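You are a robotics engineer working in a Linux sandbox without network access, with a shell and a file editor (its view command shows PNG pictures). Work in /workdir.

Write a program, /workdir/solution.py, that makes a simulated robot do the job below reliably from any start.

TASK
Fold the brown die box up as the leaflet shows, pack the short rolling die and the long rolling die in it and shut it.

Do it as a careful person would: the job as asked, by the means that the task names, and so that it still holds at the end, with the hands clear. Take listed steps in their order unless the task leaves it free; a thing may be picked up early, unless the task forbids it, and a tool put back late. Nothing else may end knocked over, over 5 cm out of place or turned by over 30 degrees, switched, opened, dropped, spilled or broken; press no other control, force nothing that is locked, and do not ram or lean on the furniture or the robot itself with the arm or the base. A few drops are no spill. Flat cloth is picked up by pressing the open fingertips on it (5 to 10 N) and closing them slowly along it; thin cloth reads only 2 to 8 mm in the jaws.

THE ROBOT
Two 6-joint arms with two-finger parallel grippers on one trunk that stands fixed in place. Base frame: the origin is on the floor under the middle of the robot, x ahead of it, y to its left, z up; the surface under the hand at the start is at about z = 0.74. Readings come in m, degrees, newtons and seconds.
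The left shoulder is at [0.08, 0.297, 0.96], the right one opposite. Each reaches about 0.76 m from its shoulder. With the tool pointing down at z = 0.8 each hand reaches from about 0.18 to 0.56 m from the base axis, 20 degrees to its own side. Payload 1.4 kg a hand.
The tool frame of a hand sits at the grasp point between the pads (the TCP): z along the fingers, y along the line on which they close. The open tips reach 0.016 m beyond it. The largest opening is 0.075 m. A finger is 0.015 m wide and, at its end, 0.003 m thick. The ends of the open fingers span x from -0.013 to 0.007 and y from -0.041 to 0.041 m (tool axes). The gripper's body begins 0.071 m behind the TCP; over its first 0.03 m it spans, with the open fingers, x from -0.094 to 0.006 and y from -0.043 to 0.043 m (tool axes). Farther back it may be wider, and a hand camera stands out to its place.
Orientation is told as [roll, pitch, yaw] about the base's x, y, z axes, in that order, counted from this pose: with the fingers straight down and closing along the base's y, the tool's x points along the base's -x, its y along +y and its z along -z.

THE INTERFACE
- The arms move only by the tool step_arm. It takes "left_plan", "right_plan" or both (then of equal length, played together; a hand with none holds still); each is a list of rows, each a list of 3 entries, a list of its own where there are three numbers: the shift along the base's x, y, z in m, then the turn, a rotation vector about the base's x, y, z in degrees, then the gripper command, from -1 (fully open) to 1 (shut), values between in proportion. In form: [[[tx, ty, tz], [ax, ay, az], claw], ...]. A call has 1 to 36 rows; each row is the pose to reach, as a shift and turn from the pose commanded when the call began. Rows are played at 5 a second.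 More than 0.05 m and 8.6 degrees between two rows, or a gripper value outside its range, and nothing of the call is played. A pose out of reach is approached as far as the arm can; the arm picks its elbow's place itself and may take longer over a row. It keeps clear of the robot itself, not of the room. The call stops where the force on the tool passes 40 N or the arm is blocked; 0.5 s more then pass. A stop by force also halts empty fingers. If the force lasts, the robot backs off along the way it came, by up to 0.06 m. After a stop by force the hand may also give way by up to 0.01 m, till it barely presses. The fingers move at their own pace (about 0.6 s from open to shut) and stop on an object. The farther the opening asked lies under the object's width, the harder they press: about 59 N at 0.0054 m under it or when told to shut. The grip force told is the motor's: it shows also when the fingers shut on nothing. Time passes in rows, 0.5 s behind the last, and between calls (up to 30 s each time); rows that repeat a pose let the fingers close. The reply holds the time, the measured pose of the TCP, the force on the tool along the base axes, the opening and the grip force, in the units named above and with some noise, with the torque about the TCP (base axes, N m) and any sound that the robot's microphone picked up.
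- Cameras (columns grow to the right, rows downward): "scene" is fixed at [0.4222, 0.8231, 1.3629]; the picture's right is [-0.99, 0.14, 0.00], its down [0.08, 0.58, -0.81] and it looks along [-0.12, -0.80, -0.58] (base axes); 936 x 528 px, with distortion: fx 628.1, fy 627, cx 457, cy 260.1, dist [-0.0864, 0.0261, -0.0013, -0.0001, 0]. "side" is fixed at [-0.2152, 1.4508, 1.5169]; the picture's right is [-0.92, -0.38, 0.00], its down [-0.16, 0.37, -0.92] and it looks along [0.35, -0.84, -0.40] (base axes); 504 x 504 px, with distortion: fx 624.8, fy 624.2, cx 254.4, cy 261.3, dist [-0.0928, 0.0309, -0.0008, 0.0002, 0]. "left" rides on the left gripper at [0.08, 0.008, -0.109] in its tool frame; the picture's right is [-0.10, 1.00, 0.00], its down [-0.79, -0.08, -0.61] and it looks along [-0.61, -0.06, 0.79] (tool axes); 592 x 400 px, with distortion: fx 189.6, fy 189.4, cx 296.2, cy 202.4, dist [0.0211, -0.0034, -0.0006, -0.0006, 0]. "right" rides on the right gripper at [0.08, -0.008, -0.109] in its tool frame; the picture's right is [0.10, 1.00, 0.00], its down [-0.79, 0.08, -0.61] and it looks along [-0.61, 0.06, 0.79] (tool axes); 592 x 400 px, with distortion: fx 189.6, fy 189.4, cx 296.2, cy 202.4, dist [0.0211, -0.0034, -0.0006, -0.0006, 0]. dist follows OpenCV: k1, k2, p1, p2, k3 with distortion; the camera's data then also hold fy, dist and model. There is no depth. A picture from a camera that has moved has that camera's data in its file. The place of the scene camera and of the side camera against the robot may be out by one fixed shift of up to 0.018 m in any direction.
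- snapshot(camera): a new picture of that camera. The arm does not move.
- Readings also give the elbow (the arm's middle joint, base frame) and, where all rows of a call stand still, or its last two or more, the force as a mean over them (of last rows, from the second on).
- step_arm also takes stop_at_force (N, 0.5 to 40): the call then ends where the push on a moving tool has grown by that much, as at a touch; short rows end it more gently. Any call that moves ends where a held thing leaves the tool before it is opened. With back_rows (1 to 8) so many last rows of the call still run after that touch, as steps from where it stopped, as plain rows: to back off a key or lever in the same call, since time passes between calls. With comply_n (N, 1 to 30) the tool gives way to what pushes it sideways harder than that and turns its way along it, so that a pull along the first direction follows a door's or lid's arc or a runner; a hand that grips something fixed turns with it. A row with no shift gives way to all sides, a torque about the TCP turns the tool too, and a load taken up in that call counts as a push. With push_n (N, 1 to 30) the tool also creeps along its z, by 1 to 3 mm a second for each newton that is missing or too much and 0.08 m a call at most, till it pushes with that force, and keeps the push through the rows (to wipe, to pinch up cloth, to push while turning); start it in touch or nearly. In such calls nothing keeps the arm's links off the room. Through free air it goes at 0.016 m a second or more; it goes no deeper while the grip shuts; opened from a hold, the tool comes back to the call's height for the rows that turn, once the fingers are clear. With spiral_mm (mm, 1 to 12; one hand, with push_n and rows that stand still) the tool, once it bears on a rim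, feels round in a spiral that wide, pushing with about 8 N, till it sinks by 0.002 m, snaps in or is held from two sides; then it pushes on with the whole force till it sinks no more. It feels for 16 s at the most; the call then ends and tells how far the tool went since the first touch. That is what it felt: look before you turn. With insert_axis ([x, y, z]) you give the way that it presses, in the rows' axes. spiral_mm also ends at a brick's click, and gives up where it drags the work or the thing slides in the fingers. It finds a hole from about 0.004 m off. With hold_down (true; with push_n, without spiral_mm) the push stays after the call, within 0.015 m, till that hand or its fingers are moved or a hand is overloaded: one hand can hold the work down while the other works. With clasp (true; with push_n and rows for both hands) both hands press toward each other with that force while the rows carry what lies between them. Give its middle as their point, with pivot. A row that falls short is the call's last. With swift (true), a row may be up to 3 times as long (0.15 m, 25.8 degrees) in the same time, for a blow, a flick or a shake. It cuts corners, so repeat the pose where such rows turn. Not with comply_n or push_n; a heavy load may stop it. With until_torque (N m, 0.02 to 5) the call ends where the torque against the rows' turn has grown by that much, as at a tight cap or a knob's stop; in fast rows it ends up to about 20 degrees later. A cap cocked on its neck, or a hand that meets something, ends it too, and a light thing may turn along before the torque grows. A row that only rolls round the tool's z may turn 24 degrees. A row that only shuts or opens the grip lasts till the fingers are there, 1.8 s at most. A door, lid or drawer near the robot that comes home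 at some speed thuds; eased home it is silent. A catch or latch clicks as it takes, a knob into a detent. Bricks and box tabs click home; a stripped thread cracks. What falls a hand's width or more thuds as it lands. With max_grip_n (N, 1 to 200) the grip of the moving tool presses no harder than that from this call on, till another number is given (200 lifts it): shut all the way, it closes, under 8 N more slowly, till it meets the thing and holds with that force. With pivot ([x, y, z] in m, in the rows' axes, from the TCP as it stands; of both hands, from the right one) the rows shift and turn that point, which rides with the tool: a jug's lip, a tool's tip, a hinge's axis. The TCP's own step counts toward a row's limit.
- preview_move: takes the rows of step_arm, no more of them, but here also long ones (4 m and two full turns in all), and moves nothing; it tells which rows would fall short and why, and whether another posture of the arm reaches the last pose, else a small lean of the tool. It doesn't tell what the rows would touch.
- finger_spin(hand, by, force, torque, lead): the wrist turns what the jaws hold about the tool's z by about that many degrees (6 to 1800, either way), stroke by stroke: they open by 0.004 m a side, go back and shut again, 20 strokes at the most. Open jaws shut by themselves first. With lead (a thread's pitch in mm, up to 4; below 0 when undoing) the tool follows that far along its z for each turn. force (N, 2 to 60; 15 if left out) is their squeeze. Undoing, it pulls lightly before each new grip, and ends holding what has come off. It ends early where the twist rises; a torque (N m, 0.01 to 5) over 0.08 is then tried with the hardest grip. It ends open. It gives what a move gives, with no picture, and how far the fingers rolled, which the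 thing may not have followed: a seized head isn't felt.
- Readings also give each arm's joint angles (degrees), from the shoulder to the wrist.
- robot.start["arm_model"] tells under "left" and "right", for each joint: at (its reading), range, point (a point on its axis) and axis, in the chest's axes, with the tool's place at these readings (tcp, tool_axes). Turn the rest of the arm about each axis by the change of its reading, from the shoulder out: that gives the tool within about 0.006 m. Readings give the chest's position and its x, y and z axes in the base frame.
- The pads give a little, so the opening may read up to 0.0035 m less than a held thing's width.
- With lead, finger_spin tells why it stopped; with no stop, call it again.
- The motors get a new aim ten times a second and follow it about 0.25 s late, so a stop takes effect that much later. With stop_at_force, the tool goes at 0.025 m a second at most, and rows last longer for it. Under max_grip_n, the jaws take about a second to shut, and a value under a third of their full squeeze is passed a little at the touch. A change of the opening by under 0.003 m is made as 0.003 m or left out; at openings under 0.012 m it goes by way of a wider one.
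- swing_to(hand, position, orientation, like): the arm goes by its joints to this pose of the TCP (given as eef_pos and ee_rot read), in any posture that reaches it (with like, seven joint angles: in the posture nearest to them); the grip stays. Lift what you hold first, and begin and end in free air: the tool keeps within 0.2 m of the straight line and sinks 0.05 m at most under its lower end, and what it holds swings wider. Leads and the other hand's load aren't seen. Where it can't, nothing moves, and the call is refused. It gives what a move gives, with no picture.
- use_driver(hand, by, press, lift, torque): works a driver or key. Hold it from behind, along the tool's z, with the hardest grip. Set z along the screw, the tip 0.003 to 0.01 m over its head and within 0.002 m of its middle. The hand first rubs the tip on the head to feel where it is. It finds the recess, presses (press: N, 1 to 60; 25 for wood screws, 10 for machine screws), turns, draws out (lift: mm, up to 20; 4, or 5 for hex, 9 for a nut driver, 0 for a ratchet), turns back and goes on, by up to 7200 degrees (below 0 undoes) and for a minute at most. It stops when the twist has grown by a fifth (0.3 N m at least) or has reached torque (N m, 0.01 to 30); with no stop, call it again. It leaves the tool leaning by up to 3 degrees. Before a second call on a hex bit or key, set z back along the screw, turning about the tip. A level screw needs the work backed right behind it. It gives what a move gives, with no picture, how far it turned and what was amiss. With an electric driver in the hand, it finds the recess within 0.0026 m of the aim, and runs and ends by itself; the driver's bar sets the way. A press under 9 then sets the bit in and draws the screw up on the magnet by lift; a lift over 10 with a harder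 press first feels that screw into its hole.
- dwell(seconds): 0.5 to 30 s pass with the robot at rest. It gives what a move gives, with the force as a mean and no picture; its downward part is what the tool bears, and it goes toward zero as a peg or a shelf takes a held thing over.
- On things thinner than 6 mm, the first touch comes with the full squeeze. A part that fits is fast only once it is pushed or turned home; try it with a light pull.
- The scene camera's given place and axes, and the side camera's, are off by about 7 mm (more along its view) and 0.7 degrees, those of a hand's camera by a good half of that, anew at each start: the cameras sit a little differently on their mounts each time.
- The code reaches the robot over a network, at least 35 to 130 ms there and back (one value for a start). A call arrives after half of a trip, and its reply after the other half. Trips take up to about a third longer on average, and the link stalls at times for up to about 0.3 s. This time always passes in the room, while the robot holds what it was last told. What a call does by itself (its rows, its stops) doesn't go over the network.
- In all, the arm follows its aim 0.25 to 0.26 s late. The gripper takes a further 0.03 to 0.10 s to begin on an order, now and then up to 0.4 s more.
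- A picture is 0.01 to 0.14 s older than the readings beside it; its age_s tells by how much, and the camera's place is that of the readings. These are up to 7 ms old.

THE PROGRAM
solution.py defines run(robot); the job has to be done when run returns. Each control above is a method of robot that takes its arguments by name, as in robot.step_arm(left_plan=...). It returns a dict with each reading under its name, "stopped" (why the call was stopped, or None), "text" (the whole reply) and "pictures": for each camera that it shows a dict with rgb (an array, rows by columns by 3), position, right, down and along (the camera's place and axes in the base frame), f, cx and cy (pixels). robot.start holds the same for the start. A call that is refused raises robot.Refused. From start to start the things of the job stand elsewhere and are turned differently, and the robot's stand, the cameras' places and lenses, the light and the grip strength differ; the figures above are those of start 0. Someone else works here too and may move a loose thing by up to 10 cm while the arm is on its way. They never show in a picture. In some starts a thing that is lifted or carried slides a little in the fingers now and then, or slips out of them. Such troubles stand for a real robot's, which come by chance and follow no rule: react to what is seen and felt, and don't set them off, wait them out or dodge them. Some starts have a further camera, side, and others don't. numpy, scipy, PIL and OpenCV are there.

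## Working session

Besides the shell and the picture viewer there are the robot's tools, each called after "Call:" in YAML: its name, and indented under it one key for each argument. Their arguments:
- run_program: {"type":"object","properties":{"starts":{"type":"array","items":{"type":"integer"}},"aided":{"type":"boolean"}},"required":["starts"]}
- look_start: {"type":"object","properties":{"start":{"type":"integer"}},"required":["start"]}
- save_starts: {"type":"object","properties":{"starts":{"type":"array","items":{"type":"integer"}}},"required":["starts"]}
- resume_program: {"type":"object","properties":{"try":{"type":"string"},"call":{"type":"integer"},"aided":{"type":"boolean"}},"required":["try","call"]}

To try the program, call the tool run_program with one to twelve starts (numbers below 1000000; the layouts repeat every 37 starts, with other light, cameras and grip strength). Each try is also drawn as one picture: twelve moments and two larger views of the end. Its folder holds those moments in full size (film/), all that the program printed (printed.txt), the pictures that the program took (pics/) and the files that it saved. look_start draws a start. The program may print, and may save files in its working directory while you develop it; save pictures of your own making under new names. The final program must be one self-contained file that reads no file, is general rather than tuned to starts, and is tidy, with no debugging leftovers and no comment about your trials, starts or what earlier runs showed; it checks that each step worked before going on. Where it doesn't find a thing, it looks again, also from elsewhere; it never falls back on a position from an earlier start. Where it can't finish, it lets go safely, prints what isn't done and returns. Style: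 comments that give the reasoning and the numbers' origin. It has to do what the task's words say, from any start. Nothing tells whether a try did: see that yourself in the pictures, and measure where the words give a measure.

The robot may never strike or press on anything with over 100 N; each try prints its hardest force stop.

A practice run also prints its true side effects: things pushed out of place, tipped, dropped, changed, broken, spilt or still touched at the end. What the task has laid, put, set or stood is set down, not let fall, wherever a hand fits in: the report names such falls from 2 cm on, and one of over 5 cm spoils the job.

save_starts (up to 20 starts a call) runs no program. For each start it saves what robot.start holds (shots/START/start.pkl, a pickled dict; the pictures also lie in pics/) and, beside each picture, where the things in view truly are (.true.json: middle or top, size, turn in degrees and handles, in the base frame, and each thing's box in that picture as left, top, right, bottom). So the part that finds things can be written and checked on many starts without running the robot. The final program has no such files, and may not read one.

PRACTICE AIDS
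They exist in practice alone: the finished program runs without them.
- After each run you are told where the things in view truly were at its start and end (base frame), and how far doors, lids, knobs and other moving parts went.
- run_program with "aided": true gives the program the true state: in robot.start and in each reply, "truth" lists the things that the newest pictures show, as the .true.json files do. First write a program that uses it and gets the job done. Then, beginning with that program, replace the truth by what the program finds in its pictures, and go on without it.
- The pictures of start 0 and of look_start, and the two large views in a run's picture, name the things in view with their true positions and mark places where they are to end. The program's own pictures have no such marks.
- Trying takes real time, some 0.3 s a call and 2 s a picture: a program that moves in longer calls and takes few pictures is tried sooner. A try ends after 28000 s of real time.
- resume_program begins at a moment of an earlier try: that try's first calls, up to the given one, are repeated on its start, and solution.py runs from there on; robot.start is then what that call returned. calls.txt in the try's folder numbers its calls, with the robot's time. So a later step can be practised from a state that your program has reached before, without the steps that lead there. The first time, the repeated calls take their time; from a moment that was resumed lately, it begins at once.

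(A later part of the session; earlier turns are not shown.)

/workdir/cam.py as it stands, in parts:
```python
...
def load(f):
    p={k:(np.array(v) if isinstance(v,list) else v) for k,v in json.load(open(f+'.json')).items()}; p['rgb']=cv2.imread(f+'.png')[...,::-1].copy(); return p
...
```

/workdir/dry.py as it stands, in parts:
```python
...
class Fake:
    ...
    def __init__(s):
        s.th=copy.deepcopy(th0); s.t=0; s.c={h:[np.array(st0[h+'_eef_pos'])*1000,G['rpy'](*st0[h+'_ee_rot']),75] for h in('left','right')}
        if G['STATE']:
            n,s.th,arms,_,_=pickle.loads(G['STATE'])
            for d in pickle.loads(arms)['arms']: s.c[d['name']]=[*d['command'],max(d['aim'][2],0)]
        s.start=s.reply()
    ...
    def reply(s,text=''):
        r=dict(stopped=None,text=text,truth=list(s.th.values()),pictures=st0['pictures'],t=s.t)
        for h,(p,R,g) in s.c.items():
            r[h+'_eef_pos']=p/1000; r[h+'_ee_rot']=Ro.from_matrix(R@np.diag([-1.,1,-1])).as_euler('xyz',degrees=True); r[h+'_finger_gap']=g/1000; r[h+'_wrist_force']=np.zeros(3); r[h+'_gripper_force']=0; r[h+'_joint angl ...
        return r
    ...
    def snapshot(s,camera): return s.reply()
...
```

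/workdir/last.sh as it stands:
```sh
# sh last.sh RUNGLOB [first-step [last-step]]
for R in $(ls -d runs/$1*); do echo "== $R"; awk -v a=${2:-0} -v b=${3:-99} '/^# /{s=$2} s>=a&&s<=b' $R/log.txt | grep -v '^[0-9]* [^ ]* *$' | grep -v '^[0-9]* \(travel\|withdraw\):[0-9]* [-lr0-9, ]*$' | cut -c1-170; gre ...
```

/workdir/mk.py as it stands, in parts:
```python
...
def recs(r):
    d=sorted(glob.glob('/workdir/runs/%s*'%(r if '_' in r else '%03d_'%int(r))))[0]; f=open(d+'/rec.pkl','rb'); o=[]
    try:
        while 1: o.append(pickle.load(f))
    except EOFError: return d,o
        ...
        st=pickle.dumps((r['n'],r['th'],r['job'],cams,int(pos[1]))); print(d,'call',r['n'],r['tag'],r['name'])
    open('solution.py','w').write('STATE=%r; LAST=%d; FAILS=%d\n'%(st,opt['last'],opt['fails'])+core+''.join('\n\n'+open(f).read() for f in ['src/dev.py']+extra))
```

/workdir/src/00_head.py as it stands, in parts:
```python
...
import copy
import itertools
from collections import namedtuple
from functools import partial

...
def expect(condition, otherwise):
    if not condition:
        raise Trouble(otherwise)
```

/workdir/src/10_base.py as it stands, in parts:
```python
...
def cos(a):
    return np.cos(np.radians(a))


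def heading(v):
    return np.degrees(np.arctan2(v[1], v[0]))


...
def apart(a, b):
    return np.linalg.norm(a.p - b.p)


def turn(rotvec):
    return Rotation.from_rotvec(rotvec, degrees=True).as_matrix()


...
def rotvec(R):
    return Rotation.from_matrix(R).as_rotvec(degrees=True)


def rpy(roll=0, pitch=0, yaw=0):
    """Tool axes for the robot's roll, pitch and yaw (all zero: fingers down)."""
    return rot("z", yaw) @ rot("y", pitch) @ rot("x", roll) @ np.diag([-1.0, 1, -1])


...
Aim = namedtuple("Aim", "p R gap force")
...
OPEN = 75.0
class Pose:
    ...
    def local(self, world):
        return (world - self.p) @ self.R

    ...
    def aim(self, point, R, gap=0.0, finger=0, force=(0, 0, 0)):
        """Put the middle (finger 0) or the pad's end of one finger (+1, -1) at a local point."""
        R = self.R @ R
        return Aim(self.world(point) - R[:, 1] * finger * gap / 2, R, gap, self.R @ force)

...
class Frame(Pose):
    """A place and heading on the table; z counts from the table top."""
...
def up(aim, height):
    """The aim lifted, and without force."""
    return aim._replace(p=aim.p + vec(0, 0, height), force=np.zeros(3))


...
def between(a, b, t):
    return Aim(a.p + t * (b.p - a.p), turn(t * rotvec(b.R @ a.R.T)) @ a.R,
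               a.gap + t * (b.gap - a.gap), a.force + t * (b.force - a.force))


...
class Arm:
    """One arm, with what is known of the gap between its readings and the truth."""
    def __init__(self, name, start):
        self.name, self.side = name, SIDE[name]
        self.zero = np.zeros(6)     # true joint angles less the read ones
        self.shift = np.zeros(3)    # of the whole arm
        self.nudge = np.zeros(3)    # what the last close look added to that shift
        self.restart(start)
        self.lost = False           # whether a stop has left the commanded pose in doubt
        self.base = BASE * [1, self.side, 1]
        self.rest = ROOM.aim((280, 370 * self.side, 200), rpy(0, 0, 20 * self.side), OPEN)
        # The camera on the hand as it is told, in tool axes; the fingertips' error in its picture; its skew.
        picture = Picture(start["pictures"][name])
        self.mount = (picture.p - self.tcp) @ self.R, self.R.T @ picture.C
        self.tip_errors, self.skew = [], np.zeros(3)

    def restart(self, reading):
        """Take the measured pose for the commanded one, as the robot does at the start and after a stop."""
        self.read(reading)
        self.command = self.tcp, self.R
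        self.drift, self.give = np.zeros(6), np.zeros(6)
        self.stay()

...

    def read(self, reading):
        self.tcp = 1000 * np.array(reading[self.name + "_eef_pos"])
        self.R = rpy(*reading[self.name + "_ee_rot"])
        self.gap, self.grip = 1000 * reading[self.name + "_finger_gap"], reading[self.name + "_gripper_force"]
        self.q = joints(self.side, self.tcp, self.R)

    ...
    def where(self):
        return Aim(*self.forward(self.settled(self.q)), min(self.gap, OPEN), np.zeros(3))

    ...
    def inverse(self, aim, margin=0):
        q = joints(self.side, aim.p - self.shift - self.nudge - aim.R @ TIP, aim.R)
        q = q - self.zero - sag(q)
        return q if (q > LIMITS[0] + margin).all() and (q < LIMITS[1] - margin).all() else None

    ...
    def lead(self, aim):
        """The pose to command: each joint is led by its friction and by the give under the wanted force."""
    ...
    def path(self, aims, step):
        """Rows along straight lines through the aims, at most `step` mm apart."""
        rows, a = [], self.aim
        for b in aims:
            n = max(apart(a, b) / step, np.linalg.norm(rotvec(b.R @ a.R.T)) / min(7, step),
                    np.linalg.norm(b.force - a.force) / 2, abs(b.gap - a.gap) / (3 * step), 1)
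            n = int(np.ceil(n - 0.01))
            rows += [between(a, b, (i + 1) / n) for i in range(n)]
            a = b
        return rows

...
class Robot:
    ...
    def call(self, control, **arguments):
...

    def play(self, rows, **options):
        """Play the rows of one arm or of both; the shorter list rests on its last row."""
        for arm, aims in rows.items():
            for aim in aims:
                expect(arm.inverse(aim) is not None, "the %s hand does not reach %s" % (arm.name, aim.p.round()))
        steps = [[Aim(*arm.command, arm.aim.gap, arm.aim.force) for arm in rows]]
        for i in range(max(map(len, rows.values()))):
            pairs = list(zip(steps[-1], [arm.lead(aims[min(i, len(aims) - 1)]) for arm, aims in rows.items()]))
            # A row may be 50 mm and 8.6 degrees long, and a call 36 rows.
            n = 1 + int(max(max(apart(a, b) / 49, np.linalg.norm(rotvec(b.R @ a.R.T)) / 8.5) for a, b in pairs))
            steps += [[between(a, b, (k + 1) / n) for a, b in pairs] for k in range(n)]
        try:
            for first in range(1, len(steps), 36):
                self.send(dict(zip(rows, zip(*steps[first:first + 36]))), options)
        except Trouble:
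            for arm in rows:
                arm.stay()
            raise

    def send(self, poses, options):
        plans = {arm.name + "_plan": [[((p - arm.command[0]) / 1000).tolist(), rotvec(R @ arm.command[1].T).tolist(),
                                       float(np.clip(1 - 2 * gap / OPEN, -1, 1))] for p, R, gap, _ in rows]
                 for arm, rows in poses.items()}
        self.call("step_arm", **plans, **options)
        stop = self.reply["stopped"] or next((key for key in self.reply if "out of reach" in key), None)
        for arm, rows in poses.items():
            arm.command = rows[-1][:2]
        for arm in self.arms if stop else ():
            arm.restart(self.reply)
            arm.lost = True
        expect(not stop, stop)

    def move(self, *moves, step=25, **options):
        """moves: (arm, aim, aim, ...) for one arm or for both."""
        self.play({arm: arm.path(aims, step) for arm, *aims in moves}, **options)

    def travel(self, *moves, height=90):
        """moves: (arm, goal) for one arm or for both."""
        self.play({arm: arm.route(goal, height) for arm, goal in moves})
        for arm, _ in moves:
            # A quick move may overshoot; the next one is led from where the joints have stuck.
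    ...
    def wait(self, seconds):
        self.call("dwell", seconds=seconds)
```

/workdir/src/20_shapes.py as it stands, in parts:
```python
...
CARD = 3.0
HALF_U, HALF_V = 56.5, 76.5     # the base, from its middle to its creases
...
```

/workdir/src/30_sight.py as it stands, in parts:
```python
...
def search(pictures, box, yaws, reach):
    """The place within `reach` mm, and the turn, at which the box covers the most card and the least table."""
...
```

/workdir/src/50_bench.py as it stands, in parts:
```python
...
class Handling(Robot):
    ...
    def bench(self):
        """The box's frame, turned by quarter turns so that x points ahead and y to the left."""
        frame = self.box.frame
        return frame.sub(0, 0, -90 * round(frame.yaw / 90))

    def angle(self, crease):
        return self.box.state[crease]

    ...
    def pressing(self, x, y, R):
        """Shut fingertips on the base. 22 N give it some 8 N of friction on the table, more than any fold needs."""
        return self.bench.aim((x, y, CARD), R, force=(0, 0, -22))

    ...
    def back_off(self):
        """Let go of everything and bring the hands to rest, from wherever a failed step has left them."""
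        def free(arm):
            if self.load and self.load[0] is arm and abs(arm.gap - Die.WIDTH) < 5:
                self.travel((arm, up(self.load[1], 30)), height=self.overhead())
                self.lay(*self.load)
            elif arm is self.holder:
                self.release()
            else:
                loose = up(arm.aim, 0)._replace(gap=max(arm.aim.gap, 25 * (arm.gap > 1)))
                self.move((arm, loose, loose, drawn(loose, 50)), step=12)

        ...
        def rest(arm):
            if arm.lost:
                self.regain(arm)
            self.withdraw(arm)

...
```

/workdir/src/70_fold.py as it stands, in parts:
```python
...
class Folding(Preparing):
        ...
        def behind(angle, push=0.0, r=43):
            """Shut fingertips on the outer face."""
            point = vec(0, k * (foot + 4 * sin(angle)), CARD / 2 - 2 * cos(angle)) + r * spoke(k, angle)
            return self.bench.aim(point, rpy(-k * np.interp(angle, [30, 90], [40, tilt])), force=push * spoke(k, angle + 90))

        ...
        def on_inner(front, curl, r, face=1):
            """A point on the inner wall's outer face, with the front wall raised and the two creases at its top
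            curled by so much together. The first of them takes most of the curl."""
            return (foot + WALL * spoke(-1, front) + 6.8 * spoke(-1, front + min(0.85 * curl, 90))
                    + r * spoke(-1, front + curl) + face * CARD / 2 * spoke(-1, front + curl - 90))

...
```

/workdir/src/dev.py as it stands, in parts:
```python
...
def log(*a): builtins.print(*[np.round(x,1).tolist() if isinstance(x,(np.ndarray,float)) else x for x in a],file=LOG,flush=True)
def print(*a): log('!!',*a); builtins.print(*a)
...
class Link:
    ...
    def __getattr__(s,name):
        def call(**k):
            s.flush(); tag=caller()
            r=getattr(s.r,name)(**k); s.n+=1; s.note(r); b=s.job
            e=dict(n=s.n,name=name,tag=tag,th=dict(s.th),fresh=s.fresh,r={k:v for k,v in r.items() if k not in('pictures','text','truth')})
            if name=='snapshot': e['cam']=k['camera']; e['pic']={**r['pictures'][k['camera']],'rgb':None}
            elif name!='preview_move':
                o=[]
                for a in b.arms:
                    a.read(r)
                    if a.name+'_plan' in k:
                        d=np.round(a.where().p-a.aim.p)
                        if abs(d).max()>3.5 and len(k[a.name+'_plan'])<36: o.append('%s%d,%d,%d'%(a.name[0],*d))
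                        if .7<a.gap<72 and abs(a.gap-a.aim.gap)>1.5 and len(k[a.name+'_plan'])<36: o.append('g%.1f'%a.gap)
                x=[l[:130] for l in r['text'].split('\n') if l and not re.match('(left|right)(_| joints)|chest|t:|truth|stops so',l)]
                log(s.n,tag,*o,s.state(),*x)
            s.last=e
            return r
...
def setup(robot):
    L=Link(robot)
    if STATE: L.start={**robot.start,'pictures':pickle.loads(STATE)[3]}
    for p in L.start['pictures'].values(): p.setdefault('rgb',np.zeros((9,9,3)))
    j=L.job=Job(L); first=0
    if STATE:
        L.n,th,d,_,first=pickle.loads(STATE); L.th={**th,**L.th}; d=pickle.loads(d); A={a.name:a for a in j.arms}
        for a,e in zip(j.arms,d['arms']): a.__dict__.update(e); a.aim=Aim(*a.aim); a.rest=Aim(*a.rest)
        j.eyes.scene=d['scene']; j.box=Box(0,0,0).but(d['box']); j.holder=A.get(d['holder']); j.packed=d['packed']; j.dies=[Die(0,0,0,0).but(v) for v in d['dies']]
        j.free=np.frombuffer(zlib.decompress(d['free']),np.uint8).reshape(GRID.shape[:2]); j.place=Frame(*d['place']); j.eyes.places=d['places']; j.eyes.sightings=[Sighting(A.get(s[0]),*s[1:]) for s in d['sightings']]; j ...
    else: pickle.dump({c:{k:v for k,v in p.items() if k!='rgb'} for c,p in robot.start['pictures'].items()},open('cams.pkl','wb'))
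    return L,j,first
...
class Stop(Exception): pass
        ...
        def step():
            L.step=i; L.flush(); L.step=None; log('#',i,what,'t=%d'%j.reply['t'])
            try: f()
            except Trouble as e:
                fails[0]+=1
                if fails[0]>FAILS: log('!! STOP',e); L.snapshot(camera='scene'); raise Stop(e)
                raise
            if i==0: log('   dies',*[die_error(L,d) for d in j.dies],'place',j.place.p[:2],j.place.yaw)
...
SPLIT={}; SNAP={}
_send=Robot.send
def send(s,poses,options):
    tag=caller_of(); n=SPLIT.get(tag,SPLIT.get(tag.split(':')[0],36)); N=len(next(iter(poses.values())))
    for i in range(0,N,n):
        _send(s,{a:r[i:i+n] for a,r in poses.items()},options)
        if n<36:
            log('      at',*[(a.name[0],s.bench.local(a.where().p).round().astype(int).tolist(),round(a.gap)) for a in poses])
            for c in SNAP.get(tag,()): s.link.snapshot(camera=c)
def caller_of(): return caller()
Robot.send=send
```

Call:
resume_program:
  try: "042_start0"
  call: 113
  aided: true

```text
start 0: the program ran to its end; ended at 380 s after 57 calls; force stops 0; side effects: die box front is still touched; picture: runs/043_start0/film.png
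truly, at the start (base frame, m): brown die box middle [0.365, 0.113, 0.741], turned -54.0 degrees; short rolling die middle [0.38, 0.362, 0.748], turned 167.0 degrees; brown die box inside top [0.366, 0.114, 0.743], turned -54.0 degrees; long rolling die middle [0.387, -0.211, 0.748], turned 27.0 degrees; brown die box inner wall middle [0.249, 0.029, 0.741], turned to -0.0 degrees (shut 90.0, open 0.0); brown die box right front ear middle [0.358, -0.019, 0.741], turned to -0.0 degrees (shut 90.0, open 0.0); brown die box wall top middle [0.273, 0.047, 0.741], turned to -0.0 degrees (shut 90.0, open 0.0); brown die box left side middle [0.305, 0.197, 0.741], turned to -0.0 degrees (shut 90.0, open 0.0); brown die box left back ear middle [0.372, 0.245, 0.741], turned to 0.0 degrees (shut 90.0, open 0.0); brown die box front wall middle [0.297, 0.064, 0.741], turned to -0.0 degrees (shut 90.0, open 0.0); brown die box left front ear middle [0.238, 0.148, 0.741], turned to -0.0 degrees (shut 90.0, open 0.0); brown die box left lid wing middle [0.445, 0.283, 0.741], turned to 0.0 degrees (shut 90.0, open 0.0); brown die box right side middle [0.425, 0.029, 0.741], turned to -0.0 degrees (shut 90.0, open 0.0); brown die box back wall middle [0.432, 0.162, 0.741], turned to -0.0 degrees (shut 90.0, open 0.0); brown die box lid middle [0.496, 0.207, 0.741], turned to -0.0 degrees (shut 90.0, open 0.0); brown die box right back ear middle [0.492, 0.078, 0.741], turned to 0.0 degrees (shut 90.0, open 0.0)
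truly, at the end (base frame, m): brown die box middle [0.386, -0.003, 0.742], turned 0.0 degrees; short rolling die middle [0.341, 0.432, 0.748], turned 180.0 degrees; brown die box inside top [0.386, -0.001, 0.743], turned 0.0 degrees; long rolling die middle [0.341, -0.417, 0.748], turned 0.0 degrees; brown die box front wall middle [0.386, -0.086, 0.741], turned to 0.1 degrees (shut 90.0, open 0.0); brown die box wall top middle [0.386, -0.116, 0.742], turned to 8.3 degrees (shut 90.0, open 0.0); brown die box left front ear middle [0.334, -0.056, 0.773], turned to 90.8 degrees (shut 90.0, open 0.0); brown die box right front ear middle [0.438, -0.058, 0.773], turned to 86.5 degrees (shut 90.0, open 0.0); brown die box inner wall middle [0.386, -0.145, 0.747], turned to 2.4 degrees (shut 90.0, open 0.0); brown die box left side middle [0.305, -0.003, 0.768], turned to 79.8 degrees (shut 90.0, open 0.0); brown die box right side middle [0.467, -0.003, 0.768], turned to 79.7 degrees (shut 90.0, open 0.0); brown die box back wall middle [0.386, 0.08, 0.742], turned to -0.2 degrees (shut 90.0, open 0.0); brown die box left back ear middle [0.305, 0.08, 0.768], turned to -0.9 degrees (shut 90.0, open 0.0); brown die box right back ear middle [0.468, 0.08, 0.768], turned to -1.1 degrees (shut 90.0, open 0.0); brown die box lid middle [0.386, 0.158, 0.742], turned to 0.1 degrees (shut 90.0, open 0.0); brown die box left lid wing middle [0.296, 0.161, 0.742], turned to 0.1 degrees (shut 90.0, open 0.0)
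truly, parts that move: brown die box inner wall turns from 90 (shut) to 0 (open) degrees: -0 at the start, -0 to 15.4 on the way, 2.4 at the end; brown die box right front ear turns from 90 (shut) to 0 (open) degrees: -0 at the start, -10.4 to 153.7 on the way, 86.5 at the end; brown die box wall top turns from 90 (shut) to 0 (open) degrees: -0 at the start, -0 to 23.9 on the way, 8.3 at the end; brown die box left side turns from 90 (shut) to 0 (open) degrees: -0 at the start, -0 to 138.9 on the way, 79.8 at the end; brown die box left back ear turns from 90 (shut) to 0 (open) degrees: 0 at the start, -8.7 to 0.1 on the way, -0.9 at the end; brown die box front wall turns from 90 (shut) to 0 (open) degrees: -0 at the start, -0 to 0.4 on the way, 0.1 at the end; brown die box left front ear turns from 90 (shut) to 0 (open) degrees: -0 at the start, -8.7 to 154.5 on the way, 90.8 at the end; brown die box left lid wing turns from 90 (shut) to 0 (open) degrees: 0 at the start, 0 to 0.1 on the way, 0.1 at the end
Could not crease the inner wall: stopped in row 19 (left hand): the arm was blocked (hand on something outside); the commanded pose is now the measured one.
```

```bash
cd /workdir; sh last.sh 043 6
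```

```text
== runs/043_start0
# 6 fold in the front ears t=231
114 travel:2 Ls=82 Rs=82 @=397,42,0,6,0 short=341,432,0,0,0 long=341,-417,0,0,0
   look 370 0.97 x+3
118 clamp:3 g2.0 
119 carry:3 g2.0 @=386,-2,1,90,0
   look 352 0.97 x+3 y+3
   look 429 0.91 x+3
128 press:1 l-1,-2,5 
   look 344 0.98  r[0,0,3]
133 fold_ear:15 Rs=80 Rf=134
      F [-0.4, 0.0, 27.9] [-3.7, -2.4, 1.1] [24.0, 49.0, 85.0, 33.0, 38.0, -59.0]
134 fold_ear:15 Rf=154
      F [-1.0, 1.0, 28.2] [-4.4, -3.2, 0.7] [25.0, 51.0, 82.0, 35.0, 37.0, -58.0]
136 fold_ear:17 Rf=87
      F [-1.4, 0.0, 27.1] [6.7, 0.6, -3.5] [18.0, 45.0, 80.0, 48.0, 39.0, -66.0]
138 fold_ear:15 Lf=134
      F [-1.0, 0.8, 26.0] [-0.7, -2.3, 2.0] [38.0, 23.0, 138.0, -13.0, 25.0, -47.0]
139 fold_ear:15 g18.2 Lf=154
      F [-1.7, 1.1, 27.8] [1.9, -2.8, 3.2] [40.0, 23.0, 138.0, -13.0, 24.0, -45.0]
141 fold_ear:17 Ls=80 Lf=91
      F [0.0, 0.7, 26.4] [-1.6, 0.1, -3.8] [31.0, 6.0, 142.0, 3.0, 29.0, -54.0]
   look 334 0.97 y+4 r[0,0,3]
# 7 crease the inner wall t=319
   look 497 0.95  l[-1,1,-2] r[0,0,3]
151 press:1 l9,-14,23 @=387,-5,1,90,0 stopped in row 19 (left hand): the arm was blocked (hand on something outside); the commanded pose is now the measured one
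!! Could not crease the inner wall: stopped in row 19 (left hand): the arm was blocked (hand on something outside); the commanded pose is now the measured one.
152 free:8 l-7,12,-13 @=385,-1,1,90,0
153 rise:1 l-5,12,-11 
# 7 crease the inner wall t=352
   look 496 0.94 x+3 l[-1,1,-3] r[0,0,3]
164 press:1 l4,-2,11 
166 fold_up:25 l1,-2,9 
167 fold_up:27 r0,-6,-2 T=23 I=15
169 fold_up:30 l7,-13,23 T=8 I=2 @=386,-3,1,90,0 stopped in row 11 (left hand): the arm was blocked (hand on something outside); the commanded pose is now the measured on
!! STOP stopped in row 11 (left hand): the arm was blocked (hand on something outside); the commanded pose is now the measured one
```

```bash
cd /workdir; cat > t.py <<'E'
from lib import *
st=pickle.load(open('shots/0/start.pkl','rb'))
A=Arm('left',st)
def off(aim):
    A.lead(aim._replace(force=np.zeros(3))); a=A.lead(aim._replace(force=np.zeros(3))); b=A.lead(aim)
    return (b.p-a.p).round(),round(apart(a,b)),round(np.linalg.norm(rotvec(b.R@a.R.T)),1),A.give.round(1),A.q_aim.round()
B=Frame(390,0,0)
print(off(B.aim((-20,25,3),rpy(-25),force=(0,0,-22))))
print(off(B.aim((0,30,3),rpy(-25),force=(0,-4.5,-22))))
for L in 43,35:
  for F in (0,0,-22),(0,-4.5,-22),(0,0,-14),(0,-6,-14),(0,-4,-16),(2,-4,-14):
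    print(L,F,off(B.aim((0,-74,3),rpy(0,-L,-90),force=F)))
print(off(B.aim((0,130,3),rpy(-12),force=(0,-10,-2))))
print(off(B.aim((0,130,3),rpy(-12),force=(0,-12,0))))
E
python3 t.py
```

```text
(array([-40.,  62., -64.]), 98, np.float64(17.5), array([ 0. ,  6.1,  3.2,  2.4, 10.7,  2.2]), array([-29.,  43., 103.,  20., -22., -32.]))
(array([-34.,  34., -63.]), 79, np.float64(11.8), array([-1.1,  5.9,  2.7, -1. ,  7.3,  1.2]), array([-27.,  46.,  98.,  24., -22., -30.]))
43 (0, 0, -22) (array([-84., 105., -91.]), 162, np.float64(28.9), array([ 0. ,  7.5,  4.4, 12.5,  7.7,  0.1]), array([-40.,  47., 101.,   1., -31.,  41.]))
43 (0, -4.5, -22) (array([-75.,  75., -84.]), 135, np.float64(22.5), array([-1.1,  7. ,  3.6,  8.8,  5. ,  0.1]), array([-40.,  47., 101.,   1., -31.,  41.]))
43 (0, 0, -14) (array([-51.,  64., -65.]), 105, np.float64(18.4), array([0. , 4.7, 2.8, 8. , 4.9, 0. ]), array([-40.,  47., 101.,   1., -31.,  41.]))
43 (0, -6, -14) (array([-42.,  25., -49.]), 69, np.float64(10.1), array([-1.4,  4.1,  1.7,  3. ,  1.3,  0. ]), array([-40.,  47., 101.,   1., -31.,  41.]))
43 (0, -4, -16) (array([-52.,  48., -64.]), 95, np.float64(15.4), array([-0.9,  5. ,  2.5,  5.8,  3.2,  0. ]), array([-40.,  47., 101.,   1., -31.,  41.]))
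43 (2, -4, -14) (array([-26.,  35., -51.]), 68, np.float64(10.3), array([-0.4,  4.1,  1.7,  2.7,  4.1,  0.5]), array([-40.,  47., 101.,   1., -31.,  41.]))
35 (0, 0, -22) (array([-75.,  97., -85.]), 149, np.float64(25.7), array([ 0. ,  7.5,  4.4, 10. ,  5.9,  0.1]), array([-43.,  48.,  93.,  13., -25.,  42.]))
35 (0, -4.5, -22) (array([-66.,  64., -79.]), 121, np.float64(18.8), array([-1.1,  7. ,  3.5,  5.9,  3. ,  0. ]), array([-43.,  48.,  93.,  13., -25.,  42.]))
35 (0, 0, -14) (array([-46.,  60., -60.]), 97, np.float64(16.3), array([0. , 4.8, 2.8, 6.4, 3.8, 0. ]), array([-43.,  48.,  93.,  13., -25.,  42.]))
35 (0, -6, -14) (array([-36.,  16., -46.]), 60, np.float64(7.7), array([-1.4,  4.1,  1.7,  0.8, -0.2,  0. ]), array([-43.,  48.,  93.,  13., -25.,  42.]))
35 (0, -4, -16) (array([-46.,  40., -59.]), 85, np.float64(12.6), array([-0.9,  5. ,  2.4,  3.6,  1.7,  0. ]), array([-43.,  48.,  93.,  13., -25.,  42.]))
35 (2, -4, -14) (array([-21.,  27., -47.]), 59, np.float64(7.7), array([-0.4,  4.1,  1.6,  0.7,  2.7,  0.5]), array([-43.,  48.,  93.,  13., -25.,  42.]))
(array([  8., -52.,  13.]), 54, np.float64(11.9), array([-2.4, -0. , -0.7, -5.1, -8.9, -2.2]), array([-20.,  42., 102.,  32., -11., -20.]))
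(array([ 11., -66.,  23.]), 70, np.float64(15.3), array([ -2.8,  -0.6,  -1.2,  -5.8, -11.3,  -2.8]), array([-20.,  42., 102.,  32., -11., -20.]))
```

```bash
cd /workdir; cat > ed.py <<'E'
def sub(f,a,b):
    import glob
    f=glob.glob('/workdir/src/%s*'%f)[0]; s=open(f).read(); assert s.count(a)==1,(f,a,s.count(a)); open(f,'w').write(s.replace(a,b))
E
python3 - <<'E'
from ed import sub
sub('50','''    def pressing(self, x, y, R):
        """Shut fingertips on the base. 22 N give it some 8 N of friction on the table, more than any fold needs."""
        return self.bench.aim((x, y, CARD), R, force=(0, 0, -22))''','''    def pressing(self, x, y, R, force=20):
        """Shut fingertips on the card. 20 N give it 7 N of friction on the table; much more would bend a leaning
        wrist so far that the robot takes the arm for blocked."""
        return self.bench.aim((x, y, CARD), R, force=(0, 0, -force))''')
sub('70','rpy(0, -43, -90)), "top"','rpy(0, -43, -90), 15), "top"')
sub('70','''            if self.angle(name) > 14:
                break''','''            if self.angle(name) > 12:
                break''')
sub('70','expect(self.angle(name) > 14, "the card','expect(self.angle(name) > 12, "the card')
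sub('70','''np.interp(a, [25, 45], [10, 6.5]), min(4, 0.21 * a))
                              for a in np.linspace(0, 45, 14)[1:]]), step=8)
            self.wait(3)''','''np.interp(a, [25, 52], [10, 5.3]), min(4, 0.21 * a))
                              for a in np.linspace(0, 45 + 7 * (name == "top"), 14)[1:]]), step=8)
            self.wait(4)''')
sub('70','''up(behind(5, r=r + 16), 25)))
        self.move((arm, behind(5, r=r + 14), behind(5),''','''up(behind(4, r=r + 16), 25)))
        self.move((arm, behind(4, r=r + 14), behind(5),''')
sub('70','(15, 28), (9, 0)','(18, 28), (9, 0)')
E
python3 mk.py fails=1 043_start0 7
```

```text
/workdir/runs/043_start0 call 144 fold_ears:20 snapshot
```

Call:
resume_program:
  try: "043_start0"
  call: 144
  aided: true

```text
start 0: the program ran to its end; ended at 463 s after 60 calls; force stops 0; side effects: die box is still touched; die box front is still touched; die box inner is still touched; picture: runs/044_start0/film.png
truly, at the start (base frame, m): brown die box middle [0.365, 0.113, 0.741], turned -54.0 degrees; short rolling die middle [0.38, 0.362, 0.748], turned 167.0 degrees; brown die box inside top [0.366, 0.114, 0.743], turned -54.0 degrees; long rolling die middle [0.387, -0.211, 0.748], turned 27.0 degrees; brown die box inner wall middle [0.249, 0.029, 0.741], turned to -0.0 degrees (shut 90.0, open 0.0); brown die box right front ear middle [0.358, -0.019, 0.741], turned to -0.0 degrees (shut 90.0, open 0.0); brown die box wall top middle [0.273, 0.047, 0.741], turned to -0.0 degrees (shut 90.0, open 0.0); brown die box left side middle [0.305, 0.197, 0.741], turned to -0.0 degrees (shut 90.0, open 0.0); brown die box left back ear middle [0.372, 0.245, 0.741], turned to 0.0 degrees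 (shut 90.0, open 0.0); brown die box front wall middle [0.297, 0.064, 0.741], turned to -0.0 degrees (shut 90.0, open 0.0); brown die box left front ear middle [0.238, 0.148, 0.741], turned to -0.0 degrees (shut 90.0, open 0.0); brown die box left lid wing middle [0.445, 0.283, 0.741], turned to 0.0 degrees (shut 90.0, open 0.0); brown die box right side middle [0.425, 0.029, 0.741], turned to -0.0 degrees (shut 90.0, open 0.0); brown die box back wall middle [0.432, 0.162, 0.741], turned to -0.0 degrees (shut 90.0, open 0.0); brown die box lid middle [0.496, 0.207, 0.741], turned to -0.0 degrees (shut 90.0, open 0.0); brown die box right back ear middle [0.492, 0.078, 0.741], turned to 0.0 degrees (shut 90.0, open 0.0)
truly, at the end (base frame, m): brown die box middle [0.386, -0.009, 0.742], turned 0.0 degrees; short rolling die middle [0.341, 0.432, 0.748], turned 180.0 degrees; brown die box inside top [0.386, -0.007, 0.743], turned 0.0 degrees; long rolling die middle [0.341, -0.417, 0.748], turned 0.0 degrees; brown die box inner wall middle [0.386, -0.045, 0.781], turned to 106.6 degrees (shut 90.0, open 0.0); brown die box wall top middle [0.386, -0.064, 0.798], turned to 32.1 degrees (shut 90.0, open 0.0); brown die box front wall middle [0.386, -0.066, 0.769], turned to 89.0 degrees (shut 90.0, open 0.0); brown die box left front ear middle [0.336, -0.062, 0.771], turned to 89.5 degrees (shut 90.0, open 0.0); brown die box back wall middle [0.387, 0.075, 0.741], turned to 0.2 degrees (shut 90.0, open 0.0); brown die box right front ear middle [0.435, -0.062, 0.771], turned to 89.5 degrees (shut 90.0, open 0.0); brown die box left side middle [0.307, -0.008, 0.768], turned to 84.6 degrees (shut 90.0, open 0.0); brown die box left back ear middle [0.307, 0.075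, 0.768], turned to -0.7 degrees (shut 90.0, open 0.0); brown die box right side middle [0.465, -0.009, 0.768], turned to 84.6 degrees (shut 90.0, open 0.0); brown die box right back ear middle [0.466, 0.073, 0.768], turned to -1.0 degrees (shut 90.0, open 0.0); brown die box lid middle [0.387, 0.153, 0.742], turned to 0.0 degrees (shut 90.0, open 0.0); brown die box left lid wing middle [0.296, 0.156, 0.742], turned to 0.5 degrees (shut 90.0, open 0.0)
truly, parts that move: brown die box inner wall turns from 90 (shut) to 0 (open) degrees: -0 at the start, -0 to 132.1 on the way, 106.6 at the end; brown die box right front ear turns from 90 (shut) to 0 (open) degrees: -0 at the start, -1.3 to 153.7 on the way, 89.5 at the end; brown die box wall top turns from 90 (shut) to 0 (open) degrees: -0 at the start, -8.3 to 112.4 on the way, 32.1 at the end; brown die box left side turns from 90 (shut) to 0 (open) degrees: -0 at the start, -0 to 92 on the way, 84.6 at the end; brown die box left back ear turns from 90 (shut) to 0 (open) degrees: 0 at the start, -1 to 0 on the way, -0.7 at the end; brown die box front wall turns from 90 (shut) to 0 (open) degrees: -0 at the start, -0.1 to 90.8 on the way, 89 at the end; brown die box left front ear turns from 90 (shut) to 0 (open) degrees: -0 at the start, -1 to 154.5 on the way, 89.5 at the end; brown die box left lid wing turns from 90 (shut) to 0 (open) degrees: 0 at the start, 0 to 0.5 on the way, 0.5 at the end
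Could not raise and lock the front wall: the tabs have not clicked home.
While backing off: stopped in row 7 (right hand): the held thing left the tool; the commanded pose is now the measured one
```

```bash
cd /workdir; sh last.sh 044 6
```

```text
== runs/044_start0
# 7 crease the inner wall t=319
145 travel:2 Ls=80 Rs=80 Lf=91 Rf=87 @=386,-3,0,90,0 short=341,432,0,0,0 long=341,-417,0,0,0
   look 498 0.95  l[-1,1,-2] r[0,0,3]
151 press:1 l3,-4,12 @=388,-5,1,90,0
153 fold_up:25 l4,-4,13 r-3,-4,2 
154 fold_up:27 r-1,-5,2 T=36 I=15
156 fold_up:30 l4,-5,13 T=17 I=4
   look 336 0.95  r[0,1,3]
160 fold_up:35 T=111 I=13
162 fold_up:39 T=64 I=4
   look 550 0.97  r[1,-1,4] l[-2,2,-1]
# 8 raise and lock the front wall t=376
   look 431 0.97 y+3 r[-1,0,4]
   look 403 0.91 x+4
174 press:1 l-1,-3,6 
175 clamp:3 g2.0 T=57 I=6
176 raise_front:23 r-3,-5,-8 g2.0 F=36 T=54 I=2
178 raise_front:25 F=17 T=59
179 raise_front:27 Lf=101 Rf=101 F=90 T=57
180 raise_front:41 r3,1,16 g47.2 Ls=92 Rs=89 Lf=99 Rf=91 F=82 T=3 I=118
181 raise_front:44 r4,17,29 g43.9 Rs=87 Rf=89 F=85 T=-6 I=128
183 raise_front:47 r2,5,-34 g42.6 F=88 T=-8 I=132 B=2 @=386,-7,5,90,4
!! Could not raise and lock the front wall: the tabs have not clicked home.
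184 free:8 r7,3,7 Ls=82 Rs=83 Lf=91 Rf=87 F=48 T=11 I=78 B=0 @=387,-8,1,90,0 stopped in row 7 (right hand): the held thing left the tool; the commanded pose is now the me
!! While backing off: stopped in row 7 (right hand): the held thing left the tool; the commanded pose is now the measured one
188 release:4 l0,9,-5 
189 rise:1 l0,9,-6 
# 8 raise and lock the front wall t=437
   look 386 0.98 y+4 T-19 I+18 Ls+7 Rs+6 r[0,-1,3]
   look 389 0.91 x+3 T-19 I+18
199 press:1 l-1,-2,8 
200 raise_front:27 F=73 T=24 I=73
201 raise_front:27 Lf=94 Rf=94 F=91
202 raise_front:41 r-1,0,10 g31.0 Ls=84 Lf=90 Rf=90 T=28 I=110
203 raise_front:44 r-3,17,26 g34.0 Rs=85 F=89 T=32 I=107 stopped in row 1 (right hand): the held thing left the tool; the commanded pose is now the measured one
!! STOP stopped in row 1 (right hand): the held thing left the tool; the commanded pose is now the measured one
```

```bash
cd /workdir; python3 - <<'E'
from ed import sub
sub('70','''np.interp(a, [30, 88], [40, 35]),
                               np.interp(a, [20, 50], [40, 68]),''','''np.interp(a, [60, 87], [40, 56]),
                               np.interp(a, [20, 50], [40, 73]),''')
sub('70','''            """The inner finger draws the inner wall down while the outer one stays on the front wall."""
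            point, tilt = on_inner(89, curl, 38), np.interp(curl, [60, 90, 120], [38, 15, 0])
            force = 0, np.interp(curl, [60, 100], [3, 1.5]), -np.interp(curl, [55, 70, 120, 180], [0, 4, 4, 1])
            return self.bench.aim(point, rpy(tilt), (point[1] + HALF_U + 2) / cos(tilt), 1, force)
''','''            """The inner finger comes over the inner wall's edge and draws it down; the outer one stays on the
            front wall, no higher than 42 mm."""
            point = on_inner(89, curl, np.interp(curl, [45, 100], [32, 39]))
            width = point[1] + HALF_U + 2
            tilt = max(0, heading((width, point[2] - 42)))
            force = 0, np.interp(curl, [60, 100], [3.5, 1.5]), -np.interp(curl, [55, 70, 120, 140], [0, 4, 4, 6])
            return self.bench.aim(point, rpy(tilt), width / cos(tilt), 1, force)
''')
sub('70','np.linspace(55, 140, 16)','np.linspace(42, 140, 18)')
E
cat > x1.py <<'E'
SPLIT['raise_front:44']=4; SPLIT['raise_front:47']=3
E
python3 mk.py fails=0 x1.py 043_start0 7; python3 dry.py 0 v | tr '|' '\n' | grep raise_front | tr '\n' '|'
```

```text
/workdir/runs/043_start0 call 144 fold_ears:20 snapshot
 164 raise_front:23 c61 m29 BODY | 166 raise_front:25 c61 m33 BODY | 167 raise_front:27 c61 m33 BODY | 168 raise_front:44 c61 m29 BODY | 169 raise_front:44 c61 m39 BODY | 170 raise_front:44 c61 m56 BODY | 171 raise_front:44 c51 m47 motor/finger@3 | 172 raise_front:44 c36 m36 motor/body@3 | 173 raise_front:44 c33 m36 motor/body@0 | 174 raise_front:44 c44 m41 motor/body@0 | 175 raise_front:47 c43 m41 motor/body@2 | 176 raise_front:47 c45 m42 motor/motor@2 | 177 raise_front:47 c42 m42 motor/motor@0 | 178 raise_front:47 c53 m40 motor/body@2 | 179 raise_front:47 c55 m41 motor/body@0 | 180 raise_front:47 c61 m42 BODY | 182 raise_front:50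 c42 m27 motor/body@2 |
```

Call:
resume_program:
  try: "043_start0"
  call: 144
  aided: true

```text
start 0: the program ran to its end; ended at 427 s after 45 calls; force stops 0; side effects: die box is still touched; die box inner is still touched; picture: runs/045_start0/film.png
truly, at the start (base frame, m): brown die box middle [0.365, 0.113, 0.741], turned -54.0 degrees; short rolling die middle [0.38, 0.362, 0.748], turned 167.0 degrees; brown die box inside top [0.366, 0.114, 0.743], turned -54.0 degrees; long rolling die middle [0.387, -0.211, 0.748], turned 27.0 degrees; brown die box inner wall middle [0.249, 0.029, 0.741], turned to -0.0 degrees (shut 90.0, open 0.0); brown die box right front ear middle [0.358, -0.019, 0.741], turned to -0.0 degrees (shut 90.0, open 0.0); brown die box wall top middle [0.273, 0.047, 0.741], turned to -0.0 degrees (shut 90.0, open 0.0); brown die box left side middle [0.305, 0.197, 0.741], turned to -0.0 degrees (shut 90.0, open 0.0); brown die box left back ear middle [0.372, 0.245, 0.741], turned to 0.0 degrees (shut 90.0, open 0.0); brown die box front wall middle [0.297, 0.064, 0.741], turned to -0.0 degrees (shut 90.0, open 0.0); brown die box left front ear middle [0.238, 0.148, 0.741], turned to -0.0 degrees (shut 90.0, open 0.0); brown die box left lid wing middle [0.445, 0.283, 0.741], turned to 0.0 degrees (shut 90.0, open 0.0); brown die box right side middle [0.425, 0.029, 0.741], turned to -0.0 degrees (shut 90.0, open 0.0); brown die box back wall middle [0.432, 0.162, 0.741], turned to -0.0 degrees (shut 90.0, open 0.0); brown die box lid middle [0.496, 0.207, 0.741], turned to -0.0 degrees (shut 90.0, open 0.0); brown die box right back ear middle [0.492, 0.078, 0.741], turned to 0.0 degrees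 (shut 90.0, open 0.0)
truly, at the end (base frame, m): brown die box middle [0.386, -0.005, 0.741], turned 0.0 degrees; short rolling die middle [0.341, 0.432, 0.748], turned 180.0 degrees; brown die box inside top [0.386, -0.004, 0.743], turned 0.0 degrees; long rolling die middle [0.341, -0.417, 0.748], turned 0.0 degrees; brown die box front wall middle [0.386, -0.062, 0.768], turned to 89.2 degrees (shut 90.0, open 0.0); brown die box inner wall middle [0.386, -0.052, 0.77], turned to 98.5 degrees (shut 90.0, open 0.0); brown die box wall top middle [0.386, -0.059, 0.795], turned to 73.7 degrees (shut 90.0, open 0.0); brown die box left front ear middle [0.338, -0.059, 0.769], turned to 89.6 degrees (shut 90.0, open 0.0); brown die box right front ear middle [0.434, -0.059, 0.769], turned to 89.6 degrees (shut 90.0, open 0.0); brown die box back wall middle [0.386, 0.078, 0.741], turned to -0.0 degrees (shut 90.0, open 0.0); brown die box left side middle [0.309, -0.005, 0.768], turned to 88.2 degrees (shut 90.0, open 0.0); brown die box left back ear middle [0.309, 0.078, 0.768], turned to -0.8 degrees (shut 90.0, open 0.0); brown die box right side middle [0.463, -0.006, 0.768], turned to 88.3 degrees (shut 90.0, open 0.0); brown die box right back ear middle [0.464, 0.077, 0.768], turned to -1.1 degrees (shut 90.0, open 0.0); brown die box lid middle [0.387, 0.156, 0.742], turned to 0.0 degrees (shut 90.0, open 0.0); brown die box left lid wing middle [0.296, 0.159, 0.742], turned to 0.1 degrees (shut 90.0, open 0.0)
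truly, parts that move: brown die box inner wall turns from 90 (shut) to 0 (open) degrees: -0 at the start, -0.4 to 98.5 on the way, 98.5 at the end; brown die box right front ear turns from 90 (shut) to 0 (open) degrees: -0 at the start, -0 to 106.3 on the way, 89.6 at the end; brown die box wall top turns from 90 (shut) to 0 (open) degrees: -0 at the start, -0 to 114.2 on the way, 73.7 at the end; brown die box left side turns from 90 (shut) to 0 (open) degrees: -0 at the start, -0 to 91.5 on the way, 88.2 at the end; brown die box left back ear turns from 90 (shut) to 0 (open) degrees: 0 at the start, -0.9 to 0 on the way, -0.8 at the end; brown die box front wall turns from 90 (shut) to 0 (open) degrees: -0 at the start, -0.1 to 91.8 on the way, 89.2 at the end; brown die box left front ear turns from 90 (shut) to 0 (open) degrees: -0 at the start, -0 to 106 on the way, 89.6 at the end; brown die box left lid wing turns from 90 (shut) to 0 (open) degrees: 0 at the start, 0 to 0.1 on the way, 0.1 at the end
```

```bash
cd /workdir; sh last.sh 045 6
```

```text
== runs/045_start0
# 7 crease the inner wall t=319
145 travel:2 Ls=80 Rs=80 Lf=91 Rf=87 @=386,-3,0,90,0 short=341,432,0,0,0 long=341,-417,0,0,0
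   look 506 0.97  l[-1,1,-2] r[0,0,3]
151 press:1 l3,-4,13 
153 fold_up:25 l4,-4,12 
154 fold_up:27 T=37 I=15
156 fold_up:30 l2,-4,13 T=18 I=1
   look 341 0.96  r[0,1,3]
160 fold_up:35 T=113 I=10
162 fold_up:39 T=65 I=1
   look 536 0.96  r[2,-1,4] l[-2,2,-1]
# 8 raise and lock the front wall t=376
   look 423 0.96 y+3 r[0,0,4]
   look 397 0.90 x+4
173 hold_tray:7 l-2,0,-4 
174 press:1 l-1,-3,7 
175 clamp:3 g2.0 T=58 I=4
176 raise_front:23 r-3,-5,-9 g2.0 F=35 T=56 I=0 @=386,-5,0,90,0
178 raise_front:25 F=16 T=60
179 raise_front:27 Lf=97 Rf=97 F=87
180 raise_front:44 r-3,-1,37 g50.5 Lf=101 Rf=101 F=91 T=57
      at ('r', [-8, -42, 64], 50)
181 raise_front:44 r-2,4,32 g50.5 Ls=83 Rs=84 Lf=106 Rf=106 T=67 I=7
      at ('r', [-7, -37, 58], 50)
182 raise_front:44 r-2,2,32 g50.2 I=13
      at ('r', [-7, -39, 58], 50)
183 raise_front:44 r-1,3,33 g47.2 Ls=85 T=69 I=17
      at ('r', [-6, -38, 59], 47)
184 raise_front:44 r0,6,31 g43.6 Ls=89 Rs=89 T=79 I=19
      at ('r', [-5, -36, 57], 44)
185 raise_front:44 r0,3,20 g37.6 Ls=92 Rs=92 Lf=100 Rf=100 T=83 I=35
      at ('r', [-5, -39, 46], 38)
186 raise_front:44 r0,0,-7 Lf=92 Rf=92 T=99 I=50
      at ('r', [-5, -41, 20], 35)
187 raise_front:47 r0,18,1 g34.3 I=52
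      at ('r', [-5, -41, 9], 34)
188 raise_front:47 r-2,4,0 g23.4 Ls=88 Rs=88 Lf=90 Rf=90 F=89 T=74 I=98 stopped in row 3 (right hand): the held thing left the tool; the commanded pose is now the measure
!! STOP stopped in row 3 (right hand): the held thing left the tool; the commanded pose is now the measured one
```

```bash
cd /workdir; tail -5 runs/045_start0/log.txt | cut -c1-400; cat > t.py <<'E'
from lib import *
import mk
d,o=mk.recs('045_start0')
for e in o[-10:]:
    r=e['r']
    if 'right_eef_pos' in r: print(e['n'],*[r[k] for k in('left_eef_pos','left_wrist_force','right_eef_pos','right_wrist_force','right_finger_gap','right_gripper_force')],r.get('heard'))
E
python3 t.py; tail -12 runs/030*/log.txt | cut -c1-200; ls runs/045_start0/pics | tail -3
```

```text
      at ('r', [-5, -41, 20], 35)
187 raise_front:47 r0,18,1 g34.3 I=52
      at ('r', [-5, -41, 9], 34)
188 raise_front:47 r-2,4,0 g23.4 Ls=88 Rs=88 Lf=90 Rf=90 F=89 T=74 I=98 stopped in row 3 (right hand): the held thing left the tool; the commanded pose is now the measured one
!! STOP stopped in row 3 (right hand): the held thing left the tool; the commanded pose is now the measured one
180 [0.3638, 0.0383, 0.7539] [-1.3, 1.1, 27.4] [0.3839, -0.0562, 0.8037] [-1.1, -2.2, -4.8] 0.0505 0.8 None
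181 [0.3638, 0.0383, 0.7539] [-1.5, 0.9, 27.8] [0.3838, -0.048, 0.8028] [1.9, -1.9, -0.2] 0.0505 0.1 None
182 [0.3639, 0.0384, 0.7539] [-2.1, 0.3, 27.3] [0.383, -0.0468, 0.8059] [-5.5, -7.0, 7.7] 0.0502 0.1 None
183 [0.3639, 0.0384, 0.7539] [-2.0, 1.6, 27.5] [0.383, -0.0437, 0.8081] [-3.7, -6.4, 8.4] 0.0472 0.1 None
184 [0.3639, 0.0384, 0.7539] [-1.8, 2.2, 28.0] [0.3832, -0.038, 0.807] [-2.4, -4.5, 9.4] 0.0436 0.0 None
185 [0.3639, 0.0383, 0.7539] [-1.5, 1.8, 26.8] [0.3835, -0.0408, 0.7961] [-1.6, -2.1, 13.8] 0.0376 0.6 None
186 [0.3638, 0.0383, 0.754] [-1.2, 1.5, 26.8] [0.3835, -0.0427, 0.7691] [-1.3, -0.1, 5.9] 0.035 1.6 None
187 [0.3639, 0.0383, 0.754] [-2.4, 0.7, 27.3] [0.3843, -0.0425, 0.762] [2.1, 1.6, 3.2] 0.0343 1.7 None
188 [0.3658, 0.032, 0.7594] [2.5, -0.9, -0.5] [0.3831, -0.056, 0.7609] [1.6, 0.5, 0.0] 0.0234 0.2 None
113 A r3,4,7 Ls=90 Rs=90 Lf=90 Rf=90 Lb=-5 Rb=-7 F=90 T=97 I=61 @=389,-2,0 d90 t0 short=347,418,0 y-179 long=344,-415,0 y0
114 B r2,5,11 g24 F=89 I=63
[388.2, -44.3, 756.3]
115 B2 r2,3,8 g24 T=96 I=64
116 C r2,7,8 g8 Ls=88 Rs=88 F=90 T=73 I=107
8.5
117 . 
8.5
118 D r-1,0,0 Ls=89 Rs=89 T=82 I=98 @=389,-3,0 d90 t0 heard: click, click
119 . 
120 E r0,-1,-2 
121 . 
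211_scene.png
229_scene.json
229_scene.png
```

```bash
cd /workdir; python3 - <<'E'
from ed import sub
f='src/10_base.py'; s=open(f).read()
a=s.index('    def play(self'); b=s.index('    def move(self')
s=s[:a]+'''    def play(self, rows, **options):
        """Play the rows of one arm or of both; the shorter list rests on its last row."""
        for arm, aims in rows.items():
            for aim in aims:
                expect(arm.inverse(aim) is not None, "the %s hand does not reach %s" % (arm.name, aim.p.round()))
        todo = [[arm.lead(rows[arm][min(i, len(rows[arm]) - 1)]) if arm in rows else arm.command for arm in self.arms]
                for i in range(max(map(len, rows.values())))]
        try:
            while todo:
                # A row may be 50 mm and 8.6 degrees long, and a call 36 rows.
                steps = [[arm.command for arm in self.arms]]
                for row in todo:
                    pairs = list(zip(steps[-1], row))
                    n = 1 + int(max(max(apart(a, b) / 49, angle_between(a, b) / 8.5) for a, b in pairs))
                    steps += [[between(a, b, k / n) for a, b in pairs] for k in range(1, n)] + [row]
                plans = {arm: poses for arm, poses in zip(self.arms, zip(*steps[1:37]))
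                         if arm in rows or poses[-1] is not arm.command and apart(poses[-1], arm.command) > 0.01}
                todo = steps[1 + self.send(plans, options):]
        except Trouble:
            for arm in self.arms:
                if arm in rows or arm.lost:
                    arm.stay()
            raise

    def send(self, plans, options):
        """Gives the number of rows that are done."""
        before = [arm.measured() for arm in self.arms]
        self.call("step_arm", **options, **{
            arm.name + "_plan": [[((p - arm.command.p) / 1000).tolist(), rotvec(R @ arm.command.R.T).tolist(),
                                  float(np.clip(1 - 2 * gap / OPEN, -1, 1))] for p, R, gap, _ in poses]
            for arm, poses in plans.items()})
        stop = self.reply["stopped"] or next((key for key in self.reply if "out of reach" in key), None)
        if not stop:
            for arm, poses in plans.items():
                arm.command = poses[-1]
            return len(poses)
        # A stop sets each hand's commanded pose to where the hand was then, which is known only for one at rest.
        for arm, pose in zip(self.arms, before):
            arm.command, arm.lost = arm.measured() if arm in plans else pose, True
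        # Springy card passes for a thing that is held and lost. Where a grip matters, it is checked afterward.
        row = re.search(r"row (\\d+).*left the tool", stop)
        expect(row, stop)
        return int(row.group(1)) - 1

'''+s[b:]
a=s.index('    def restart(self'); b=s.index('    def read(self')
s=s[:a]+'''    def measured(self):
        """The pose as it is read; the opening is one that keeps hold of whatever the hand grips."""
        return Aim(self.tcp, self.R, 0 if self.grip > 3 else min(self.gap, OPEN), np.zeros(3))

    def stay(self):
        """Aim at where the hand is, without force."""
        self.drift, self.give = np.zeros(6), np.zeros(6)
        self.q_aim, self.aim = self.q, self.where()._replace(gap=self.measured().gap)

'''+s[b:]
open(f,'w').write(s)
sub('10','''        self.restart(start)
''','''        self.read(start)
        self.stay()
        self.command = self.measured()
''')
sub('10','''        arm.restart(self.reply)
        arm.command, arm.lost = (position, rpy(*orientation)), False''','''        arm.stay()
        arm.command, arm.lost = arm.measured()._replace(p=position, R=rpy(*orientation)), False''')
sub('10','''def turn(rotvec):''','''def angle_between(a, b):
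    return np.linalg.norm(rotvec(b.R @ a.R.T))


def turn(rotvec):''')
sub('10','np.linalg.norm(rotvec(b.R @ a.R.T)) / min(7, step)','angle_between(a, b) / min(7, step)')
sub('00','import itertools\n','import itertools\nimport re\n')
sub('50','''loose = up(arm.aim, 0)._replace(gap=max(arm.aim.gap, 25 * (arm.gap > 1)))''','''loose = up(arm.aim, 0)._replace(gap=min(arm.gap + 20, OPEN) if arm.gap > 1 else 0)''')
sub('80','''                    step()
                    break''','''                    step()
                    if any(arm.lost for arm in self.arms):
                        self.back_off()
                    break''')
sub('70','no higher than 42 mm','no higher than 38 mm')
sub('70','point[2] - 42','point[2] - 38')
sub('70','np.interp(curl, [60, 100], [3.5, 1.5]), -np.interp(curl, [55, 70, 120, 140], [0, 4, 4, 6])','np.interp(curl, [60, 100], [2.5, 1.5]), -np.interp(curl, [55, 70, 90, 120, 140], [0, 5, 8, 8, 5])')
s=open('src/dev.py').read()
a=s.index('def send(s,poses'); b=s.index('def caller_of')
s=s[:a]+'''def send(s,poses,options):
    tag=caller_of(); n=SPLIT.get(tag,SPLIT.get(tag.split(':')[0],36))
    r=_send(s,{a:r[:n] for a,r in poses.items()},options)
    if n<36:
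        log('      at',*[(a.name[0],s.bench.local(a.where().p).round().astype(int).tolist(),round(a.gap)) for a in poses])
        for c in SNAP.get(tag,()): s.link.snapshot(camera=c)
    return r
'''+s[b:]
s=s.replace("a.aim=Aim(*a.aim);","a.aim=Aim(*a.aim); a.command=Aim(*a.command) if len(a.command)==4 else Aim(*a.command,a.aim.gap,np.zeros(3));")
s=s.replace("x=[l[:130] for l","x=[l.replace('; the commanded pose is now the measured one','').replace('stopped in ','')[:130] for l")
open('src/dev.py','w').write(s)
s=open('dry.py').read(); s=s.replace("[*d['command'],max","[*d['command'][:2],max"); open('dry.py','w').write(s)
E
python3 mk.py fails=1 043_start0 7; python3 dry.py 0
```

```text
/workdir/runs/043_start0 call 144 fold_ears:20 snapshot
0 T451 151 fold_up:27 c17 m51 body/finger@5 | 185 fold_ear:15 c20 m21 finger/body@35 | 186 fold_ear:15 c18 m47 finger/body@0 | 260 shut:42 c18 m39 finger/finger@1 | 261 shut:44 c14 m40 finger/finger@1 | 262 shut:44 c12 m42 finger/finger@1 | 263 shut:44 c11 m45 finger/finger@0
```

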